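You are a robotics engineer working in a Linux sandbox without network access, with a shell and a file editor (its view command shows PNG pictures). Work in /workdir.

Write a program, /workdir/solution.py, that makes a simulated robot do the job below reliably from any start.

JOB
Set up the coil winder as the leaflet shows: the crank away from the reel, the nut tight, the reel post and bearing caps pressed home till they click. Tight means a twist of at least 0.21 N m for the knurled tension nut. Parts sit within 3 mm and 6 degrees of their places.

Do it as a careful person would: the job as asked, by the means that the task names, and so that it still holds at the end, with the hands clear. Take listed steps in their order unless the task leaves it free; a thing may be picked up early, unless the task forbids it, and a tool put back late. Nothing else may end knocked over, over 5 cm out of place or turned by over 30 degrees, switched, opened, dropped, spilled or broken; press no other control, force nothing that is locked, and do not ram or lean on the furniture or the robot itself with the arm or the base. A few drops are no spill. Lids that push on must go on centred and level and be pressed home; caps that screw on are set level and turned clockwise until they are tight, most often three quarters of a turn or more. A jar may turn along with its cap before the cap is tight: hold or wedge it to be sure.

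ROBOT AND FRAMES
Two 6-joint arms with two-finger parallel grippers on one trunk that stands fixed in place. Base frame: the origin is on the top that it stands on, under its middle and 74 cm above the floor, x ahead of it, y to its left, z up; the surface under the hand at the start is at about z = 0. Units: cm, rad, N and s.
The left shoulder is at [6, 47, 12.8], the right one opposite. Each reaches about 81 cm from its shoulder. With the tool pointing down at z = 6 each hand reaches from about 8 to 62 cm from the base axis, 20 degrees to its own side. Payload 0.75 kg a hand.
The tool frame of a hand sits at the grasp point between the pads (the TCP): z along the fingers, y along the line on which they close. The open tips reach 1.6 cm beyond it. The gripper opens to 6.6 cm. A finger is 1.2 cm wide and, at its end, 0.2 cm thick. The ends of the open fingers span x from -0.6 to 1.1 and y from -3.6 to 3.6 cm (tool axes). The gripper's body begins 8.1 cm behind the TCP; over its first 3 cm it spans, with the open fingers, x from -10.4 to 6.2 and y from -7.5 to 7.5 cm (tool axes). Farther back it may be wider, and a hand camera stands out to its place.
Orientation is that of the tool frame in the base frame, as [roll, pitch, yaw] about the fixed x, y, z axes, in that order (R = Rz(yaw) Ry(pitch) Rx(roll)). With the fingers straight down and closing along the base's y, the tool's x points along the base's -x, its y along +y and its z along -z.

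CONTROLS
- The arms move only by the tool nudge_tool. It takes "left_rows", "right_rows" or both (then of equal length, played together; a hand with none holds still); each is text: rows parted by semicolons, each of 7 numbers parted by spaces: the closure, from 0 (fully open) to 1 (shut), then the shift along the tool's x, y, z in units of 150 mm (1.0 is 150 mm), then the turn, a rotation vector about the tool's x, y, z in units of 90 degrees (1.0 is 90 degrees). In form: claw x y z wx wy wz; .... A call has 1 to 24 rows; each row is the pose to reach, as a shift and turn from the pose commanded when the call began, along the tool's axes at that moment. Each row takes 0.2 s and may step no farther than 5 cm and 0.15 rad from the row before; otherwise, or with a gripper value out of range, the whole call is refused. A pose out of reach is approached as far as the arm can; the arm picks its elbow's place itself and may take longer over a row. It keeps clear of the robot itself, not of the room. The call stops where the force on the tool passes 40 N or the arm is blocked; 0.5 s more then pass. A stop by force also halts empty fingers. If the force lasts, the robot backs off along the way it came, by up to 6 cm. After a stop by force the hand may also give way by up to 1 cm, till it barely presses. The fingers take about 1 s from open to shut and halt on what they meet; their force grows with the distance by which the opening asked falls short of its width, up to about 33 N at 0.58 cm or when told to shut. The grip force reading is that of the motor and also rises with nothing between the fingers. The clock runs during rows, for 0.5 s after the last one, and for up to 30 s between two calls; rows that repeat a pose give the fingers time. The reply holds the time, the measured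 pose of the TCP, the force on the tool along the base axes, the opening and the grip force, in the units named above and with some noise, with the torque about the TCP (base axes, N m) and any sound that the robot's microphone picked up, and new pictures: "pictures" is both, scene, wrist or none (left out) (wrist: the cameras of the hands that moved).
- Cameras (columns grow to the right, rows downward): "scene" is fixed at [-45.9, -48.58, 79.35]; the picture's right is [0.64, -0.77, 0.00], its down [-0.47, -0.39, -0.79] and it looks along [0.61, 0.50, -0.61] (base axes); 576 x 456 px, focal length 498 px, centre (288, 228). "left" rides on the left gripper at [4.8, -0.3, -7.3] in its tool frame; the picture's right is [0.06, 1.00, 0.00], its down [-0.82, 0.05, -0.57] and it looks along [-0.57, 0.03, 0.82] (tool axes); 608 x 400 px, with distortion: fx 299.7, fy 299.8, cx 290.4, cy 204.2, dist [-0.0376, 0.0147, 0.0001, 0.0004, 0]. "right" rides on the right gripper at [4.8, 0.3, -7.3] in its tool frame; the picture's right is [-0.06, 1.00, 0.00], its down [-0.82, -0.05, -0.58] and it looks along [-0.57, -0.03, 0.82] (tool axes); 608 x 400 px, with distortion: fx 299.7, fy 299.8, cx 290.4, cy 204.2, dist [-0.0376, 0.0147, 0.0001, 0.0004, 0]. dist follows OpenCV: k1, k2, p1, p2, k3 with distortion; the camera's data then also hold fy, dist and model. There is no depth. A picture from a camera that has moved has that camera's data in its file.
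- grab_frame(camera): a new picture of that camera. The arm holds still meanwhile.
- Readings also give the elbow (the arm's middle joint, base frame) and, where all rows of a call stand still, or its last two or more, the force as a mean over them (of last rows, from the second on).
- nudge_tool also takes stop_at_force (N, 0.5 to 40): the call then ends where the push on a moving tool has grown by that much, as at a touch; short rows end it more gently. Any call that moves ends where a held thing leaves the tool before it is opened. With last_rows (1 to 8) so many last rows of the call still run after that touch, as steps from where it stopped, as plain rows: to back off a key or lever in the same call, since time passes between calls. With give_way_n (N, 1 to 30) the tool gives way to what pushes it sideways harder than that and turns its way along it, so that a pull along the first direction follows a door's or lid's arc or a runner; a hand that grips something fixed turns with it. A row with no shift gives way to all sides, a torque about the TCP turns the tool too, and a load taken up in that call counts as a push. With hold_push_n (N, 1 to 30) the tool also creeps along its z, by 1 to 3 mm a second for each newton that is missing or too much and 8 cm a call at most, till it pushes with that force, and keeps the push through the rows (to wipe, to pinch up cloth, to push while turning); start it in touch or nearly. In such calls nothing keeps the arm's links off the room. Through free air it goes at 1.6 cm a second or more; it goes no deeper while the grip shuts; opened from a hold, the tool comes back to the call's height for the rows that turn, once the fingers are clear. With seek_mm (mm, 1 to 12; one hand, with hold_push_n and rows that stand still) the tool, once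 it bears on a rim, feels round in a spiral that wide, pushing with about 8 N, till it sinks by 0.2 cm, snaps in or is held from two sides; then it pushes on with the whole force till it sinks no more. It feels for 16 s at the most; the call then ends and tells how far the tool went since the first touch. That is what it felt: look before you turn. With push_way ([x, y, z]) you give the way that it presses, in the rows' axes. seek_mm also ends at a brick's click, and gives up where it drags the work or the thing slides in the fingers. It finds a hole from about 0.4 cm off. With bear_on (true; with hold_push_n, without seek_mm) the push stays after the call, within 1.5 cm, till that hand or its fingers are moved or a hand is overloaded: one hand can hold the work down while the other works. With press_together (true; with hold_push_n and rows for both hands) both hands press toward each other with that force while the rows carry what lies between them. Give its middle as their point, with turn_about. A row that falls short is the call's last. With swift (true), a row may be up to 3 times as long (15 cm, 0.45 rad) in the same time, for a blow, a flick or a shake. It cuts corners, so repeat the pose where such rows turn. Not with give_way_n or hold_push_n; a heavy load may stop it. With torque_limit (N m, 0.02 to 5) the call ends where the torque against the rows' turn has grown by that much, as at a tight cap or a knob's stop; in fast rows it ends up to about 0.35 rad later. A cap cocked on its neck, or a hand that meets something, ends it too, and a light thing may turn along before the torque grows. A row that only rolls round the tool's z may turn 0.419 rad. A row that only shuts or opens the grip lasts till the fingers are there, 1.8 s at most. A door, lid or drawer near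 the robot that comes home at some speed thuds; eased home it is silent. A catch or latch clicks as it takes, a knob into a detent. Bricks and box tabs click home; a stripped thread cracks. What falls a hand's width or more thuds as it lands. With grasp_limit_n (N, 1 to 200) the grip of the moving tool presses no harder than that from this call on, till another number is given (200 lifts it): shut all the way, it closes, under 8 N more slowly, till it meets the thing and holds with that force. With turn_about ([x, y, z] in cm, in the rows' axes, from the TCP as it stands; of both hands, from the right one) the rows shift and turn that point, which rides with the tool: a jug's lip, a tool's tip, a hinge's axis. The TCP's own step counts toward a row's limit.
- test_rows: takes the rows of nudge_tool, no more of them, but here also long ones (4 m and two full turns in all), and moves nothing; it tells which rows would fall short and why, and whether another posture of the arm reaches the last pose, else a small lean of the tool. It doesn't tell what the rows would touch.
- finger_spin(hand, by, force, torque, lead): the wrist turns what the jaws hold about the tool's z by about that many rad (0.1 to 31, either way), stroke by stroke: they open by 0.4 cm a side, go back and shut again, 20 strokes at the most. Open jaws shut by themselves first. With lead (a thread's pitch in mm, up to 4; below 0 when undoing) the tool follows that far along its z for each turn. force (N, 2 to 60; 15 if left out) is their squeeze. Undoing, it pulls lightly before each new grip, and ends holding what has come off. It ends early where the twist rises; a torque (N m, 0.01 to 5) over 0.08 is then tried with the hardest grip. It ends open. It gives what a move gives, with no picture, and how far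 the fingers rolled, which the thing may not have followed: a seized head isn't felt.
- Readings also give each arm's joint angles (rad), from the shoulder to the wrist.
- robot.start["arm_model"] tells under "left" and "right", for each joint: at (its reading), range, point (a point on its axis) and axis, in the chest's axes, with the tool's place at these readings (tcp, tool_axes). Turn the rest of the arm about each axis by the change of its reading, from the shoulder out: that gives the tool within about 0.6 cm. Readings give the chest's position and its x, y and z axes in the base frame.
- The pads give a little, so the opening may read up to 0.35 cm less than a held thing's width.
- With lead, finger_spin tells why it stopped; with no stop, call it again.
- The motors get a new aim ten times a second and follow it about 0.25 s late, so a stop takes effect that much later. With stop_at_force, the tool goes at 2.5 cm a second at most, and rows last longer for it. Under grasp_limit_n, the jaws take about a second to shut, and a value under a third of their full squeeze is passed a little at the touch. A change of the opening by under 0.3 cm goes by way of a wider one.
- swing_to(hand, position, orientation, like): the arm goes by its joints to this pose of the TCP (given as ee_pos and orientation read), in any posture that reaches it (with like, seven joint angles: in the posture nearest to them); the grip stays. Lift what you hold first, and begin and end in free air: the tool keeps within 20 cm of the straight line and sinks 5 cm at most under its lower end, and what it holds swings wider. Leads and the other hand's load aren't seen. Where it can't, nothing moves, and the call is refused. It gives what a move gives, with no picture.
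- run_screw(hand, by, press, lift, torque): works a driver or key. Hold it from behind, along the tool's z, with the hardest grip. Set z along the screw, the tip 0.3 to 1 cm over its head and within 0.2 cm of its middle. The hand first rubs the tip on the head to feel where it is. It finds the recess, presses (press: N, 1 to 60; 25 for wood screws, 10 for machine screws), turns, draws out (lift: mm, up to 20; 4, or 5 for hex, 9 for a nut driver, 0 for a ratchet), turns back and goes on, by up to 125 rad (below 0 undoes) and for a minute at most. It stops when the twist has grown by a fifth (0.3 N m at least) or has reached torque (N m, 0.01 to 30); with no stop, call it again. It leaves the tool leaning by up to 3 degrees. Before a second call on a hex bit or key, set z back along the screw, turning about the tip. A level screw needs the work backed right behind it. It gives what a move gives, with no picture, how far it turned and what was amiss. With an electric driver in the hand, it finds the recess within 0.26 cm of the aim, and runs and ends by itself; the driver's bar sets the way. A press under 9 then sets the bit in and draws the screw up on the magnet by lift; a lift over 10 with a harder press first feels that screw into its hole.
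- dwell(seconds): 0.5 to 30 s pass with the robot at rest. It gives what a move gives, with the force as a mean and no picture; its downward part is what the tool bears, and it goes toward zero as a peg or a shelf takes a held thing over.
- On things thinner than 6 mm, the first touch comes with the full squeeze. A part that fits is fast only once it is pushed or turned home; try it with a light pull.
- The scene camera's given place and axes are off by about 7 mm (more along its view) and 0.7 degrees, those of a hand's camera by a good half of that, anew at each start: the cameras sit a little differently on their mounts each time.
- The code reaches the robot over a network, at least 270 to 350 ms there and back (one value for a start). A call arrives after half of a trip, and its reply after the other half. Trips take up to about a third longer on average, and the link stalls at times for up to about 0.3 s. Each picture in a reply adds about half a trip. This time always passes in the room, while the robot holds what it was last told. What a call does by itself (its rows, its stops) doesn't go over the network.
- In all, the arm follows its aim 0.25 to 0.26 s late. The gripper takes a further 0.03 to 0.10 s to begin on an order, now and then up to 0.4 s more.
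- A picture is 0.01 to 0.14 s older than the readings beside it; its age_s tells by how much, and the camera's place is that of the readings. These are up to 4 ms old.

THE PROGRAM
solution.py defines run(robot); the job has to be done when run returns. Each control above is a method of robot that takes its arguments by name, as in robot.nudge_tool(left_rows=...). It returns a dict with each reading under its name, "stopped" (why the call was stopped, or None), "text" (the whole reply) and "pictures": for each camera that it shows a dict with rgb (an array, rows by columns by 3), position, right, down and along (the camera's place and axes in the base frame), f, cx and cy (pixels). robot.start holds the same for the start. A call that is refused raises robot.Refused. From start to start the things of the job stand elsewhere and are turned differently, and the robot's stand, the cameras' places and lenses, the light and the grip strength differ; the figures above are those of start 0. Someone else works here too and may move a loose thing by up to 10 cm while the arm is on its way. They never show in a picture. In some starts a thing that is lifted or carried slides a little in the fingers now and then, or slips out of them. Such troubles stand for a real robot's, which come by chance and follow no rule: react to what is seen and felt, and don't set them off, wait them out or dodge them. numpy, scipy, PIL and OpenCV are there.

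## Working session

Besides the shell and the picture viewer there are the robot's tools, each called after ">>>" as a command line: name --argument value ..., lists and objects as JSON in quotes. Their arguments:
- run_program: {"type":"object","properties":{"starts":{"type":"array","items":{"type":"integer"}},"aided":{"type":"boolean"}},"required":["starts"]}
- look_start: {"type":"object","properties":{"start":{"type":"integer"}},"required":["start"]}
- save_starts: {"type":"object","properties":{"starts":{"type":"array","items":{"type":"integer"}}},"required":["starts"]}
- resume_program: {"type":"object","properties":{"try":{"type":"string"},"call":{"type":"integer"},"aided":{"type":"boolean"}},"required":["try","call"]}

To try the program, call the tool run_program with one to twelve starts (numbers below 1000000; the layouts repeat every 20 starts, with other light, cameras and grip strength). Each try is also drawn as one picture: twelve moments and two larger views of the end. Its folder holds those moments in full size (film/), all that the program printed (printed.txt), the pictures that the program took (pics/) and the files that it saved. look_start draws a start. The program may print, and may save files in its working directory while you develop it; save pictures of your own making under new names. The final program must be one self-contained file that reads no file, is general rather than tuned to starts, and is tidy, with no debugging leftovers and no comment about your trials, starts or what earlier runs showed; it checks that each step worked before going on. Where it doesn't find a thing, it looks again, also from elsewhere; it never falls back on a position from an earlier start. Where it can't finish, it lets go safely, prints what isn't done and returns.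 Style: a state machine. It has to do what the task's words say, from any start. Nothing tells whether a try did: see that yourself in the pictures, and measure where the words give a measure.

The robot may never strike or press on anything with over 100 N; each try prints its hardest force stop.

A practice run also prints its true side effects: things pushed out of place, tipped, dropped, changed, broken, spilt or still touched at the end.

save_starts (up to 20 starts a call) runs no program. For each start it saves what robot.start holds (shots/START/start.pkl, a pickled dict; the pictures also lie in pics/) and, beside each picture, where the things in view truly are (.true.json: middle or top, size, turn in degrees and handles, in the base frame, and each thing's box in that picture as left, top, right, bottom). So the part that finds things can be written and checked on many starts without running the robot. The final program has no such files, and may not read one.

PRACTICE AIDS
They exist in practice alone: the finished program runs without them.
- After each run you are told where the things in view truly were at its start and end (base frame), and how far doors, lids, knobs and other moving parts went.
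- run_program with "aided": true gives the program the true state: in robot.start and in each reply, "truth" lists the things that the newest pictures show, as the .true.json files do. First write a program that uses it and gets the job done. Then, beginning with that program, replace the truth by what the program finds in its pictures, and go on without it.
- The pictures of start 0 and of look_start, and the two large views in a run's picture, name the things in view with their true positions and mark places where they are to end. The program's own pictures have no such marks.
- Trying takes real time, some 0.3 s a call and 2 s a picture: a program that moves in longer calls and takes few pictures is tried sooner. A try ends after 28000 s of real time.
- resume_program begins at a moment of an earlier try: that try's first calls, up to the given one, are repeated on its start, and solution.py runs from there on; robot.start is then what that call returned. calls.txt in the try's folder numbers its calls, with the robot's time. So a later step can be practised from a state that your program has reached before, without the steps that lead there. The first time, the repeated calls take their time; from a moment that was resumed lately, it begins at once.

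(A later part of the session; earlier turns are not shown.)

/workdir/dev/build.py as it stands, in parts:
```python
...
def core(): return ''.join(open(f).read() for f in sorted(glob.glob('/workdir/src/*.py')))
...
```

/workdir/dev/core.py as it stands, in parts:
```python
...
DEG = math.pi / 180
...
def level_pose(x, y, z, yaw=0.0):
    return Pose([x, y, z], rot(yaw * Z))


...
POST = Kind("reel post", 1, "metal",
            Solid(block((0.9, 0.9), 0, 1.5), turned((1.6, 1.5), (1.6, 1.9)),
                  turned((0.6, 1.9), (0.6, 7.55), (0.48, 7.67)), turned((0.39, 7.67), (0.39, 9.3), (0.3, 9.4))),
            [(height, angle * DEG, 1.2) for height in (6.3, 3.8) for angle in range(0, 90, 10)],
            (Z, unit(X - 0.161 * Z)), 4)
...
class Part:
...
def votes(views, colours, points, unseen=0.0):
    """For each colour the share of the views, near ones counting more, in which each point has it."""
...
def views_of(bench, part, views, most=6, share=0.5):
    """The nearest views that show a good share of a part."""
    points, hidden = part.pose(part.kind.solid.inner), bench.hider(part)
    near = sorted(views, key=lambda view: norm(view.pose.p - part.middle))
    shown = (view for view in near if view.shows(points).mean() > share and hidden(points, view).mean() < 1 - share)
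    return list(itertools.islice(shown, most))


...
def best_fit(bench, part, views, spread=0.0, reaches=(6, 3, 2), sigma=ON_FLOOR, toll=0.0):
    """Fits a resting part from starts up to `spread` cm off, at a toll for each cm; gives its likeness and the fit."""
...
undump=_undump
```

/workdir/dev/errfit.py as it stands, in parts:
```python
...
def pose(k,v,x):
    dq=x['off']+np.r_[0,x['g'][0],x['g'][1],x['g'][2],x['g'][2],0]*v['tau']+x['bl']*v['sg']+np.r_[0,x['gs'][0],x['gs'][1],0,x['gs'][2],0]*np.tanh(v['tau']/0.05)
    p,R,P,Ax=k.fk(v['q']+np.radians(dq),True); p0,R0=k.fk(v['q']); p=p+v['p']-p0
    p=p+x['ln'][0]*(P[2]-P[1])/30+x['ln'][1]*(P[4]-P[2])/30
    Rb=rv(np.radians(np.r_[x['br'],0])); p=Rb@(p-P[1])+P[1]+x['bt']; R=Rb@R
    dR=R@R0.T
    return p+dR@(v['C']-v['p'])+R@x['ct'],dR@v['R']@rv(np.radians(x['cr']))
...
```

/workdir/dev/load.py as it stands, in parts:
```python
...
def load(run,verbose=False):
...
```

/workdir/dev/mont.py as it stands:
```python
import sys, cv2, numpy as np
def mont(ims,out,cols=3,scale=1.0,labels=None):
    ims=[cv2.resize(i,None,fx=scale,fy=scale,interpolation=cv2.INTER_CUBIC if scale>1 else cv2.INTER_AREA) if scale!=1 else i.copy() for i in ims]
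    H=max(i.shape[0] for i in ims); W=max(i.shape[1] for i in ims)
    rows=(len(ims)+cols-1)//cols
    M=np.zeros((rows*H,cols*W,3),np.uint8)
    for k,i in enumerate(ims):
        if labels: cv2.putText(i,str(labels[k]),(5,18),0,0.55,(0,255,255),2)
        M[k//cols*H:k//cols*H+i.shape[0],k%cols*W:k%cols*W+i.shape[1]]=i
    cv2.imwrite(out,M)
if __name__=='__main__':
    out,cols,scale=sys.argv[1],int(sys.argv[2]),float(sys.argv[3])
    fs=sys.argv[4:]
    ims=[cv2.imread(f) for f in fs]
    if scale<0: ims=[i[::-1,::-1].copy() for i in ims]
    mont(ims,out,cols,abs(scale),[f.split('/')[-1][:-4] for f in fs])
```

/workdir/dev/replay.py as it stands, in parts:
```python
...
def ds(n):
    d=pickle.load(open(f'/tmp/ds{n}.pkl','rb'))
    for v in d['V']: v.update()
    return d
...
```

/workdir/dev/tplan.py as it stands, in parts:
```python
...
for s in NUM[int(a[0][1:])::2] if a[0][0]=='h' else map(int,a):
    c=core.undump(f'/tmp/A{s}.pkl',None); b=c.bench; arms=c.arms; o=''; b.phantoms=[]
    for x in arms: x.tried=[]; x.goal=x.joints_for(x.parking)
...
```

```bash
cd /workdir && cat dev/exp5.py; cat dev/exp4.py; cat runs/022_start9/printed.txt | head -20; ./n 023_start9 60 140 | grep "plan\|SETB" | cut -c1-100; ./n 023_start15 500 600 | grep "plan" | cut -c1-100; ./n 023_start14 40 70
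```

```text
def run(robot):
    import pickle,re
    rng=np.random.default_rng(int(abs(robot.start['right_ee_pos'][1])*1000))
    arm=Arm(robot,'left'); s=arm.side
    other=Arm(robot,'right' if s==1 else 'left'); other.swing(other.joints_for(other.parking))
    arm.swing(arm.joints_for(Pose([26,26*s,14],rot(-0.8*Z)@TOOL_DOWN)))
    out=[]
    for op in (0,0.67):
      arm.grip(6.6*(1-op)); n=len(out)+600
      while len(out)<n:
        az=rng.uniform(-110,30)*DEG*s; z=rng.uniform(1,12); 
        if rng.random()<0.5: yaw=rng.uniform(-2.8,2.8); lean=rng.uniform(-40,40)*DEG
        else: yaw=rng.normal()*0.3; lean=rng.uniform(-75,0)*DEG; z=rng.uniform(1,8)
        R=rot((az+yaw)*Z)@rot(lean*Y)@TOOL_DOWN
        def ask(rs):
            P=[Pose(arm.model.shoulder*[1,1,0]+rot(az*Z)@[r,0,z],R) for r in rs]
            steps=(arm.aim.inv()@Pose.stack(P)).minus(Pose())/np.repeat([15,math.pi/2],3)
            try: return robot.test_rows(**{arm.name+'_rows':";".join(" ".join(f"{v:.6f}" for v in (op,*s_)) for s_ in steps)})['text']
            except robot.Refused as e: return 'REF '+str(e)
        t=ask([30,8]); m=re.search(r": row 2 \(row 2: the arm would meet the robot's body; short by ([\d.]+) cm",t)
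        if not m: out.append((az,z,yaw,lean,op,None,t)); continue
        r0=8+float(m[1]); t=ask([30]+list(r0+0.2-0.1*np.arange(18)))
        out.append((az,z,yaw,lean,op,r0,t))
        if len(out)<3: print(t[:200])
    pickle.dump((out,{k:v for k,v in robot.start.items()}),open('sweep.pkl','wb'))
def truth_pose(t):
    c=t['centre']
    if 'mandrel' in t['name']: return Pose([c[0],c[1]+1.55,c[2]],rot(90*DEG*X))
    return level_pose(c[0],c[1],0,(t['yaw']+90)*DEG)
def go(bench,a,P,part=None,hold=None,**k):
    sp=hand_spheres(a.opening)
    if part: ps=part_spheres(part.kind.solid); ps[:,:3]=hold.inv()(ps[:,:3]); sp=np.vstack([sp,ps])
    a.bias=np.zeros(6); a.follow(route(bench,a,a.joints_for(P),sp,[part]),**k)
def tr(a,part):
    c=[t for t in a.reply.get('truth',[]) if t['name']==part.kind.name]
    if c: t=min(c,key=lambda t:norm(part.middle-t['centre'])); return t['centre'],t['yaw'],t.get('tilt')
def run(robot):
    robot=Logged(robot); arms,plate,S=calib(robot); bench=Bench(arms); bench.pose=plate.pose; K={k.name:k for k in KINDS}
    bench.parts=[Part(K[t['name']],truth_pose(t)) for t in robot.start['truth'] if t['name'] in K]
    lf=[t for t in robot.start['truth'] if t['name']=='leaflet']; lf=lf[0] if lf else dict(centre=plate.pose([26,0,10.9]),yaw=-90)
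    bench.others+=[(block((0.5,21),-15.3,15.3),Pose(lf['centre'],rot((lf['yaw']+90)*DEG*Z))@Pose([-2,0,0],rot(30*DEG*Y))),(block((80,5),0,80,(0,70)),plate.pose)]
    steps=[(PIN,PIN_HOLES[0],-1.6,1.6),(PIN,PIN_HOLES[1],-1.6,1.6),(ROLLER,PIN_HOLES[0],0,3.2),(ROLLER,PIN_HOLES[1],0,3.2),(POST,POST_SOCKET,-1.4,1.4),(DISC,POST_SOCKET,.4,7.6),(REEL,POST_SOCKET,1.2,6.8),(COLLAR,POST_SOCKET,5.2,2.8),
       (UPRIGHT,UPRIGHT_SOCKETS[0],-1.4,1.4),(UPRIGHT,UPRIGHT_SOCKETS[1],-1.4,1.4),(MANDREL,(-3.4,-4.7),5.5,1.3),(CAP,UPRIGHT_SOCKETS[0],5.6,.8),(CAP,UPRIGHT_SOCKETS[1],5.6,.8),(NUT,POST_SOCKET,7.4,.6)]
    done=[]
    for kind,xy,z,depth in steps:
      try:
        part=[p for p in bench.parts if p.kind is kind and p not in done][0]; done.append(part); sol=kind.solid
        seat=bench.pose@Pose([*xy,z],rot(90*DEG*X*(kind is MANDREL))); t0=time.time(); g=plan_grip(bench,arms,part,seat,depth+2)
        if g is None: note('no grip',kind.name); continue
        a=g.arm; note('==',kind.name,a.name,g.cost,g.width,g.opening,'lean',(math.pi-(part.pose@g.hold).tilt)/DEG,'t',time.time()-t0)
        for b in arms:
            if b is not a and abs(b.tool.p[1])<45: go(bench,b,Pose([30,47*b.side,24],TOOL_DOWN))
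        P=part.pose@g.hold; up=part.corners[:,2].max()+3.2-P.p[2]
        go(bench,a,P+Z*up,opening=FULL_OPENING,rest=2,picture=True); v=a.look(); guess=part.pose
        f=max((fit_shape(sol,guess,[v],[.5,.5,.15,.002,.002,.03*(kind.turns<9)+1e-3],(10,5,2,2),bench.hider(part),start=guess+[i,j,0]) for i in(-.5,0,.5) for j in(-.5,0,.5)),key=lambda f:f.support)
        part.pose=f.pose; note('look',f.support,f.count,f.pose.minus(guess)); show(kind.name+'_look',v,(sol,f.pose))
        P=part.pose@g.hold; a.learn(); a.line(P+Z*(up-.7),opening=g.opening,rest=2); a.learn()
        for h in(.9,.4,0): a.line(P+Z*h); note(' down',a.tool.minus(P+Z*h)*[10,10,10,57,57,57]); a.learn()
        a.grip(g.width+.4); before=a.tool; a.grip(0); note('closed',a.opening,a.reply[a.name+'_grasp_force'],(before.inv()@a.tool).minus(Pose())*[10,10,10,57,57,57])
        inh=a.tool.inv()@part.pose; a.line(P+Z*4); tools=seat@turnings(kind)@g.hold; c=hand_costs(bench,a,tools,g.width+1,depth+2,[part])+50*tools.R[:,2,2]; seat=(seat@turnings(kind))[c.argmin()]
        go(bench,a,seat@inh.inv()+Z*(depth+1.8),part,inh.inv(),rest=2,picture=True); v=a.look(); guess=part.pose=a.tool@inh
        f=fit_shape(sol,guess,[v],[.15,.1,.1,.02,.03,.02],(8,4,2,2),axes=a.tool.R); part.pose=f.pose; inh=a.tool.inv()@f.pose
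        fp=fit_shape(PLATE,bench.pose,[v],[.3,.3,.3,.01,.01,.01],(8,4,2,2),bench.hider(None))
        note('held',f.support,f.count,(a.tool.inv()@f.pose).minus(a.tool.inv()@guess)*[10,10,10,57,57,57],'plate',fp.support,fp.count,(fp.pose@bench.pose.inv()@seat).minus(seat)*[10,10,10,57,57,57],part.middle,tr(a,part)); show(kind.name+'_held',v,(sol,f.pose),(PLATE,fp.pose))
        seat=fp.pose@bench.pose.inv()@seat; T=seat@inh.inv(); a.learn()
        def rep(tag): note(' ',tag,(a.tool@inh).minus(seat)*[10,10,10,57,57,57],a.reply[a.name+'_force'],a.opening,[l for l in a.reply['text'].split('\n') if 'sound' in l or 'click' in l])
        for h in(1.2,.8,.5,.25): a.line(T+Z*(depth+h)); rep(depth+h); a.learn()
        off=np.zeros(3); ok=False
        for i in range(8):
            a.line(T+Z*(depth-.55)+off); rep('enter'); e=(a.tool@inh).p-seat.p
            if e[2]<depth-.35: ok=True; break
            off-=0.5*e*[1,1,0]
        if kind is NUT:
            for i in range(3):
                a.read(robot.finger_spin(hand=a.name,by=31 if i else 6.28,force=15,torque=0.26,lead=1.25)); rep('spin'); note([l for l in a.reply['text'].split('\n') if not l.startswith(('left_','right_','chest'))]); a.read(robot.grab_frame(camera=a.name)); note(tr(a,part))
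            return
        if not ok:
            a.send([a.aim]*3,hold_push_n=10,seek_mm=4); rep('seek'); note([l for l in a.reply['text'].split('\n') if not l.startswith(('left_','right_','chest'))])
        for h in [x for x in(5,3,1.5,.7) if x<depth-.7]+[0,-.4]+[-.9,-1.4,-2,-2.7]*(kind in(POST,CAP))+[-.9]*(kind in(PIN,UPRIGHT)):
            a.line(T+Z*h+off,step=.6); rep(h)
            if 'click' in a.reply['text']: note(a.reply.keys()); break
        zz=((a.tool@inh).p-seat.p)[2]; a.line(T+Z*(zz-.05)+off); rep('relax')
        a.grip(min(g.width+1,FULL_OPENING)); rep('open'); part.pose=seat; a.line(T+Z*(max(depth,part.corners[:,2].max()-T.p[2]+1.6)+1.5),rest=2,picture=True); v=a.look()
        f=fit_shape(sol,seat,[v],[.1,.1,.5,.02,.02,.02],(10,4,2,2),bench.hider(part)); note('placed',f.support,f.pose.minus(seat)*[10,10,10,57,57,57],part.middle,tr(a,part)); show(kind.name+'_placed',v,(sol,f.pose))
      except Setback as e:
        note('SETBACK',e,traceback.format_exc()[-600:]); a.grip(6.6); a.line(a.tool+4*Z)
left hand would fall short: row 7, 8, 9, 10, 11, 12, 13, 14, 15, 16, 17, 18, 19 (row 7: the arm would meet the robot's body; short by 0.4 cm and 0.0 rad; no clear posture reaches the last pose from he
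left hand would fall short: row 6, 7, 8, 9, 10, 11, 12, 13, 14, 15, 16, 17, 18, 19 (row 6: the arm would meet the robot's body; short by 0.3 cm and 0.0 rad; no clear posture reaches the last pose from
74 211s == plan guide pin left 2.93 1.20 2.80 lean 20.00 20.00 True [31.75 4.67 0.8]
76 217s SETBACK pick the left arm stopped: out of reach
80 226s == plan guide pin left 2.15 1.20 2.80 lean 20.00 20.00 True [31.75 4.67 0.8]
82 232s SETBACK pick the left arm stopped: out of reach
86 239s == plan guide pin left 2.83 1.20 2.80 lean 35.00 35.00 True [31.75 4.67 0.8]
88 247s SETBACK pick the left arm stopped: out of reach
92 254s == plan guide pin left 3.04 1.20 2.80 lean 20.00 20.00 True [31.75 4.67 0.8]
94 262s SETBACK pick the left arm stopped: out of reach
98 269s == plan guide pin left 3.39 1.20 2.80 lean 19.99 20.00 True [31.75 4.67 0.8]
104 298s == plan guide pin left 4.03 1.20 2.80 lean 35.00 35.00 True [31.75 4.67 0.8]
107 313s SETBACK pick the left arm stopped: out of reach
111 320s == plan guide pin left 3.75 1.20 2.80 lean 35.00 35.00 True [31.75 4.67 0.8]
113 329s SETBACK pick the left arm stopped: out of reach
117 338s == plan guide pin left 4.00 1.20 2.80 lean 20.00 20.00 True [31.75 4.67 0.8]
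119 347s SETBACK pick the left arm stopped: out of reach
123 354s == plan guide pin left 4.45 1.20 2.80 lean 20.00 20.00 True [31.75 4.67 0.8]
125 364s SETBACK pick the left arm stopped: out of reach
129 373s == plan guide pin left 4.59 1.20 1.90 lean 44.99 45.00 True [31.75 4.67 0.8]
132 385s SETBACK pick the left arm stopped: out of reach
516 1005s == plan winder upright left 1.83 4.00 5.60 lean 20.02 20.00 True [24.01 -12.24 0.8]
523 1022s == plan winder upright left 1.82 4.00 5.60 lean 34.99 35.00 True [24.01 -12.24 0.8]
530 1037s == plan winder upright left 2.01 4.00 5.60 lean 20.01 20.00 True [24.01 -12.24 0.8]
539 1064s == plan winder upright left 2.82 4.00 5.60 lean 35.00 35.00 True [24.01 -12.24 0.8]
546 1080s == plan winder upright left 3.01 4.00 5.60 lean 20.02 20.00 True [24.01 -12.24 0.8]
555 1108s == plan winder upright left 3.70 1.60 2.30 lean 19.99 20.00 False [14. 6. 0.]
563 1132s == plan winder upright left 3.75 1.60 3.20 lean 34.99 35.00 False [14. 6. 0.]
570 1152s == plan winder upright left 3.76 1.60 3.20 lean 34.99 35.00 False [14. 6. 0.]
576 1168s == plan winder upright left 3.76 4.00 5.60 lean 35.02 35.00 True [24.01 -12.24 0.8]
583 1184s == plan winder upright left 4.02 4.00 5.60 lean 20.03 20.00 True [24.01 -12.24 0.8]
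43 117s sightings left 8 8 [25.88 -1.45 2.4]
43 117s plate [26.69 -2.12 2.4] -0.05 [0.11 0.17 0.19 0.07 0.1 0.04]
43 117s found guide pin 0.85 [7.28 9.28 2.3] 0.00 T[3.24 0.24 -0.02] y113.0 t0
43 117s found bearing cap 0.80 [9.61 -10.44 0.91] 0.01 T[3.89 0.41 -0.07] y-71.0 t0
43 117s found cork brake disc 0.80 [41.69 0.77 0.39] 0.01 T[3.06 1.27 0.06] y-145.0 t0
43 117s found winder upright 0.80 [13.02 14.54 3.9] 0.02 T[2.76 0.59 -0.03] y11.0 t0
43 117s found crank mandrel 0.77 [32.79 -28.22 3.] 90.00 T[3.13 -8.81 0.03] y-90.0 t8
43 117s found winder upright 0.77 [17.2 22.06 3.9] 0.01 T[1.95 1.36 0.] y-4.0 t0
43 117s found copper wire reel 0.76 [39.02 38.51 2.] 0.02 T[0.84 1.88 0.] y-105.0 t0
43 117s found guide roller 0.73 [14.7 -35.8 1.] 0.00 T[3.03 1. -0.01] y-162.0 t0
43 117s found blue collar 0.69 [17.27 28.16 0.6] 0.00 T[2.33 1.4 -0.01] y-159.0 t0
43 117s found guide pin 0.68 [10.2 20.19 2.3] 0.01 T[2.02 1.09 -0.01] y-9.0 t0
43 117s found guide roller 0.68 [23.84 -33.63 1.] 0.00 T[3.65 0.29 0.] y172.0 t0
43 117s found knurled tension nut 0.68 [18.99 45.45 0.7] 0.00 T[2.12 0.48 -0.01] y40.0 t0
43 117s found bearing cap 0.66 [33.03 -48.45 0.9] 0.00 T[2.69 0.46 0.01] y-20.0 t0
43 117s found reel post 0.66 [22.84 28.18 4.7] 0.01 T[1.57 1.22 -0.03] y79.0 t0
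47 164s examined guide roller 0.68 guide roller 0.78 [23.94 -33.71 0.99]
49 172s SETBACK choose the left arm stopped: out of reach
53 185s SETBACK choose the left arm stopped: out of reach
57 197s SETBACK choose the left arm stopped: out of reach
61 209s SETBACK choose the left arm stopped: out of reach
65 222s SETBACK choose the left arm stopped: out of reach
69 234s SETBACK choose the left arm stopped: out of reach
```

```bash
cd /workdir && cat > dev/t.py <<'E'
from lg import *
D=np.load('dev/sweep2.npy'); print(D.shape, np.load('dev/sweep.npy').shape); print(D[:3])
H=D[D[:,7]==1]
S=H[(H[:,2]<6)]; S=S[np.argsort(S[:,6])][:25]
print(np.c_[S[:,1]/DEG,S[:,2],S[:,3:5]/DEG,S[:,5:7]].round(1))
import matplotlib
E
./py dev/t.py; for m in cyl box; do timeout 250 ./py dev/selffit.py $m | head -2 & done; wait
```

```text
(1018, 8) (2454, 8)
[[ 1.    -1.782  5.182 -0.192 -0.895  0.    21.35   1.   ]
 [ 1.    -1.73   2.293 -0.151 -0.43   0.    20.15   1.   ]
 [ 1.    -0.555  2.427 -1.005 -0.392  0.    18.85   1.   ]]
[[   6.     1.    -3.5   27.6    0.7   11.4]
 [-107.3    2.3    7.5   17.9    0.    11.5]
 [ -76.6    1.9   13.    33.     0.    11.8]
 [  -3.     3.2    2.    24.7    0.    11.8]
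 [ -84.6    5.1 -135.2  -37.     0.7   12. ]
 [ -59.2    1.4  -38.3   33.1    0.7   12. ]
 [  22.4    5.5  -10.3    7.     0.    12.2]
 [-100.9    3.6    2.3   10.3    0.    12.2]
 [ -77.6    5.8  -22.3   38.3    0.7   12.2]
 [ -62.7    4.3  -14.5   30.2    0.7   12.2]
 [ -43.6    6.   -10.    -1.7    0.    12.4]
 [ -72.9    5.9   -7.4   -0.2    0.    12.4]
 [  25.9    5.7   -5.4   -1.1    0.    12.4]
 [ -68.4    4.6  -35.3   35.8    0.7   12.4]
 [ -11.5    3.9 -155.7  -33.2    0.    12.5]
 [  -3.     1.2   25.7   28.     0.7   12.6]
 [-107.8    4.4   11.1   14.5    0.7   12.6]
 [ -51.3    4.2   -1.9    9.2    0.7   12.6]
 [  18.6    3.8  -18.    28.2    0.    12.6]
 [ -17.3    5.5   -0.6   -1.1    0.    12.6]
 [ -44.8    1.8    6.    18.     0.7   12.6]
 [-100.4    3.7   11.7   11.3    0.7   12.6]
 [  -0.2    5.4   -4.3   -3.1    0.    12.8]
 [ -30.8    5.5    1.3   -9.8    0.    12.8]
 [ -29.6    4.3    5.8   -1.     0.    12.8]]
box 79 [ 3.3  4.6  5.9  2.8 10. ] [[0.8, 1.3, -1.3, 2.8], [-0.4, 0.4, -2.9, 4.1], [2.6, 2.0, -4.8, 2.3], [0.6, 7.6, -9.1, 3.0], [2.7, 1.9, -16.5, 2.7], [8.5, 1.8, -8.9, -0.5], [-5.3, 1.2, -14.8, 7.7]] [-1.8 -1.3 -0.6  0.8  1.7  2.7] -1.0 [329 163 173  72  60 201  20]
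box 82 [ 3.2  4.6  5.1  2.7 10. ] [[0.2, 0.9, -2.1, 4.6], [-0.0, 0.6, -2.5, 2.0], [0.0, 0.6, -6.0, 6.0], [0.8, 7.4, -8.9, 3.8], [2.8, 2.0, -16.5, 3.5], [8.6, 1.8, -9.0, 0.3], [-11.4, 5.5, -10.9, 0.5]] [-1.8 -1.3 -0.6  0.8  1.6  2.8] -0.8 [469   0 213  67  60 197  12]
cyl 59 [ 9.5  8.1  1.3  5.  10. ] [[0.2, -0.3, 0.2, 1.4], [-0.0, 0.9, -3.2, 2.2], [0.0, 0.5, -6.1, 3.3], [0.4, 7.2, -9.0, 1.5], [-0.7, -0.0, -14.6, 4.7], [5.0, 0.2, -8.8, 1.2], [-9.0, 1.0, -11.5, 2.2]] [-1.9 -1.1 -0.6  0.6  1.   1.9] -0.2 [249 236 218  55  60 186  14]
cyl 59 [ 9.2  8.   1.2  5.  10. ] [[0.2, -0.2, -0.1, 1.9], [2.1, 2.3, -2.8, 0.5], [-0.3, 0.2, -5.4, 3.7], [0.6, 7.0, -8.7, 1.9], [-0.7, -0.0, -14.8, 5.1], [5.0, -0.2, -8.8, 1.6], [-9.3, 1.6, -11.2, 1.9]] [-1.9 -1.1 -0.6  0.6  1.1  2. ] -0.3 [293 109 262  69  60 213  12]Traceback (most recent call last):
  File "/workdir/dev/t.py", line 6, in <module>
    import matplotlib
ModuleNotFoundError: No module named 'matplotlib'
```

```bash
cd /workdir && cat > dev/t.py <<'E'
from lg import *
o,_=pickle.load(open('/workdir/runs/022_start9/sweep.pkl','rb'))
import collections
print(collections.Counter(re.sub(r'[\d.]+','N',x[6].split('\n')[0])[:260] for x in o if x[5] is None).most_common(6))
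from replay import *
for s in (17,10):
    d=ds(s); c=core.undump(f'/tmp/A{s}.pkl',None); b=c.bench; p=[p for p in b.parts if p.kind is POST][0]; V=views_of(b,p,d['V'])
    for roll in range(0,90,15):
        sc,f=best_fit(b,Part(POST,p.pose@level_pose(0,0,0,roll*DEG)) if 0 else p,V); print(s,roll,round(sc,2),round(f.support,2),votes(V,['metal'],f.pose(POST.solid.inner)).mean().round(2),p.pose.tilt); p.pose=p.pose@level_pose(0,0,0,15*DEG)
E
./py dev/t.py
```

```text
[("left hand would fall short: row N, N (row N: the arm can't take that pose from this posture; short by N cm and N rad; no clear posture reaches the last pose from here)", 90), ('left hand would fall short: row N, N (row N: joint N at its end (N is at the shoulder); short by N cm and N rad; no clear posture reaches the last pose from here)', 62), ('every row is in reach', 22), ('left hand would fall short: row N (row N: joint N at its end (N is at the shoulder); short by N cm and N rad; no clear posture reaches the last pose from here)', 13), ("left hand would fall short: row N (row N: the arm can't take that pose from this posture; short by N cm and N rad; no clear posture reaches the last pose from here)", 2), ('left hand would fall short: row N, N (row N: joint N at its end (N is at the shoulder); short by N cm and N rad; no clear posture reaches the last pose from here; it does with the tool turned by [N, N, N] rad about the base axes)', 2)]
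17 0 0.64 0.64 0.98 1.729916654114689
17 15 0.64 0.64 0.98 1.729916654114689
17 30 0.65 0.65 0.98 1.729916654114689
17 45 0.63 0.63 0.97 1.729916654114689
17 60 0.64 0.64 0.97 1.729916654114689
17 75 0.67 0.67 0.97 1.729916654114689
10 0 0.65 0.65 0.91 0.0002761607854515409
10 15 0.66 0.66 0.91 0.0002761607854515409
10 30 0.66 0.66 0.9 0.0002761607854515409
10 45 0.66 0.66 0.9 0.0002761607854515409
10 60 0.65 0.65 0.9 0.0002761607854515409
10 75 0.66 0.66 0.9 0.0002761607854515409
```

```bash
cd /workdir && wc -l src/*.py && cat src/f_arm.py
```

```text
  105 src/a_geometry.py
  206 src/b_camera.py
   69 src/c_plate.py
   96 src/d1_solids.py
  109 src/d2_parts.py
  152 src/e_model.py
  175 src/f_arm.py
  143 src/g_bench.py
  170 src/h_plan.py
  193 src/i_find.py
  147 src/j_crew.py
  368 src/k_job.py
 1933 total


# ---------------------------------------------------------------------------------- moving an arm

PAD = np.array([0.38, 0.0, 1.0])


class Setback(Exception):
    """A step did not go as it should."""


class Arm:
    """Moves one hand by true poses, making up for the sag and the friction of its joints."""
    ROW_SHIFT, ROW_TURN, ROWS = 4.6, 0.14, 24
    STIFFNESS = np.array([4300, 26500, 22700, 7800, 3700, 1040])

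    def __init__(self, robot, name):
        self.robot, self.name, self.side = robot, name, 1 if name == "left" else -1
        self.model = ArmModel(robot.start, name)
        self.lens = Lens(robot.start["pictures"][name])
        self.opening_asked, self.bias, self.clicks = FULL_OPENING, np.zeros(6), 0
        self.wood, self.aim_known = None, False
        self.load, self.held, self.tried = None, None, []
        self.parking = Pose([30, 42 * self.side, 24], TOOL_DOWN)
        self.read(robot.start)
        self.goal, self.aim = self.q, pose_of(robot.start, name)

    def read(self, reply):
        self.reply = reply
        angles = np.array(reply[self.name + "_joint angles"])[self.model.joints]
        self.q = self.model.solve(pose_of(reply, self.name), angles)
        self.opening = reply[self.name + "_width"]
        heard = reply.get("heard") or ""
        self.clicks += heard.count("snap") + heard.count("click") - heard.count("pop")

    @property
    def tool(self):
        return self.model.tool(self.q)

    @property
    def twist_felt(self):
        """The torque (N m) against a clockwise turn of the wrist."""
        return -pose_of(self.reply, self.name).R[:, 2] @ self.reply[self.name + "_moment"]

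    def joints_for(self, pose):
        q = self.model.joints_for(pose)
        if np.isnan(q).any():
            raise Setback(f"a pose is out of the {self.name} arm's reach")
        return q

    def lead(self, q, travel):
        """How far the motors must be aimed beyond joint angles q to get there by `travel`."""
        reach = norm(self.model.chain(q)[1][..., 4, :2] - self.model.shoulder[:2])[..., None]
        sag = np.array([0, 6.3, -7.3, 0, 0, 0]) - reach * [0, 0.55, 0, 0, 0, 0]
        friction = np.array([1.3, 1.5, 6.0, 2.5, 2.6, 1.7]) + reach * [0, 0.18, 0, 0, 0, 0]
        return (sag + friction * np.clip(travel / 0.003, -1, 1)) / 1000 + self.bias

    def send(self, aims, picture=False, **options):
        """Runs rows that lead the motors' aim through these poses."""
        rows, turn = [], self.ROW_TURN * (3 if options.get("swift") else 1)
        for before, after in zip([self.aim] + aims, aims):
            step = after.minus(before)
            count = int(max(norm(step[:3]) / self.ROW_SHIFT, norm(step[3:]) / turn)) + 1
            rows += [before.moved(step * (k + 1) / count) for k in range(count)]
        closure = float(np.clip(1 - self.opening_asked / FULL_OPENING, 0, 1))
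        while rows:
            batch, rows = Pose.stack(rows[:self.ROWS]), rows[self.ROWS:]
            steps = (self.aim.inv() @ batch).minus(Pose()) / np.repeat([15, math.pi / 2], 3)
            options[self.name + "_rows"] = ";".join(" ".join(f"{v:.6f}" for v in (closure, *s)) for s in steps)
            self.read(self.robot.nudge_tool(pictures="wrist" if picture and not rows else "none", **options))
            self.aim = batch[-1]
            if self.reply["stopped"] or "out of reach" in self.reply["text"]:
                self.goal, self.aim, self.aim_known = self.q, pose_of(self.reply, self.name), False
                raise Setback(f"the {self.name} arm stopped: {self.reply['stopped'] or 'out of reach'}")

    def follow(self, path, opening=None, rest=0, **options):
        """Goes through rows of joint angles and then stands still for `rest` rows."""
        path = np.atleast_2d(path)
        self.opening_asked = self.opening_asked if opening is None else opening
        aims = self.model.chain(path + self.lead(path, np.diff(path, axis=0, prepend=[self.q])))[0]
        self.goal = path[-1]
        self.send([aims[k] for k in range(len(path))] + [aims[-1]] * rest, **options)

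    def rows_between(self, start, end, shift=3.5):
        poses = self.model.chain(np.linspace(start, end, 13))[0]
        steps = poses[1:].minus(poses[:-1])
        count = int(12 * max(norm(steps[:, :3]).max() / shift, norm(steps[:, 3:]).max() / 0.125)) + 1
        return np.linspace(start, end, count + 1)[1:]

    def line(self, pose, step=2.0, **options):
        """Goes straight to a pose, `step` cm a row."""
        start = self.model.tool(self.goal)
        way = pose.minus(start)
        count = int(max(norm(way[:3]) / step, norm(way[3:]) / 0.1)) + 1
        self.follow(self.joints_for(start.moved(np.linspace(0, way, count + 1)[1:])), **options)

    def give(self):
        """How far each joint's aim must be led for the fingers to press down with one newton."""
        tool, points, axes = self.model.chain(self.q + self.model.errors[:6])
        return -np.cross(axes, tool(PAD) - points)[:, 2] / self.STIFFNESS

    def press(self, force, **options):
        """Presses down where the hand is, free of side forces."""
        self.follow(self.q + np.outer([0.5, 1, 1], force * self.give()), **options)

    def wiggle(self, force, size):
        """Presses down while the hand makes a small circle and turns to and fro, which frees a part that binds."""
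        steps = np.zeros((17, 6))
        steps[:8, :3] = circle(size, count=8)
        steps[8:, 5] = 0.35 * size * np.sin(np.linspace(0, 2 * math.pi, 9))
        poses = (self.tool @ Pose(PAD)).moved(steps) @ Pose(-PAD)
        self.follow(self.joints_for(poses) + force * self.give())
        self.press(force)

    def twist(self, torque):
        """Turns the wrist clockwise in small steps till it meets this torque (N m); gives the torque felt twice."""
        felt, followed, start = [0.0, self.twist_felt], 0.0, self.q[5]
        while sorted(felt)[-2] < torque and len(felt) < 50 and abs(self.q[5]) < self.model.limits[5, 1] - 0.15:
            if abs(self.q[5] - start) > (0.1 if max(felt[-2:]) < 0.3 * torque else 0.5):
                break
            step = np.clip(100 * (1.1 * torque - felt[-1]) / self.STIFFNESS[5] + 0.7 * followed, 0.002, 0.05)
            before = self.q[5]
            self.follow(self.goal - self.side * step * np.eye(6)[5], rest=2)
            followed = self.side * (before - self.q[5])
            felt.append(self.twist_felt)
            note(" twist", followed * 1000, (self.q[5] - self.goal[5]) * 1000, self.twist_felt, self.opening)  #dev
        return sorted(felt)[-2]

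    def rise(self, height):
        """Goes straight up by a height, or as far as the arm reaches."""
        poses = self.model.tool(self.goal).moved(np.linspace(0, height, 21)[:, None] * np.eye(6)[2])
        self.line(poses[max((~np.isnan(self.model.joints_for(poses)[:, 0])).sum() - 1, 0)], step=1.0)

    def settle(self, pose, heights=(0.9, 0.55, 0.25, 0)):
        """Comes down on a pose in short steps, each making up for the error of the one before."""
        for height in heights:
            self.line(pose + height * Z)
            self.learn()

    def sink(self, pose, force, free_below=0.0):
        """Lowers the hand toward a pose, and beyond, till it bears on something; gives the height left."""
        sag = max(force * self.give() @ (self.give() * self.STIFFNESS), 0.3)
        height = self.tool.p[2] - pose.p[2]
        while True:
            aim = height - (0.85 if 1 < height < free_below else min(1.3 * sag, sag + 0.3))
            self.line(pose + aim * Z, step=0.4)
            height, before = self.tool.p[2] - pose.p[2], height
            if before - height < 0.07 or height < -0.8:
                return height

    def learn(self):
        """Takes part of the error left by a move in free air into the next ones."""
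        self.bias = np.clip(self.bias + 0.5 * (self.goal - self.q), -0.04, 0.04)

    def grip(self, opening, **options):
        """Moves the fingers alone."""
        self.opening_asked = opening
        self.send([self.aim] * 2, **options)

    def grips(self, width):
        return -0.45 < self.opening - width < 0.15

    def swing(self, q):
        """Goes to joint angles by an absolute order, after which the motors' aim is known again."""
        self.goal, self.bias, self.aim_known = q, np.zeros(6), True
        self.aim = self.model.chain(q + self.lead(q, 0 * q))[0]
        like = np.zeros(7)
        like[self.model.joints] = q
        self.read(self.robot.swing_to(hand=self.name, position=self.aim.p.tolist(), like=like.tolist(),
                                      orientation=Rotation.from_matrix(self.aim.R).as_euler("xyz").tolist()))

    def look(self):
        if self.name not in (self.reply.get("pictures") or {}):
            self.send([self.aim], picture=True)
        return View(self, self.reply["pictures"].pop(self.name)["rgb"], self.q, self.opening)
```

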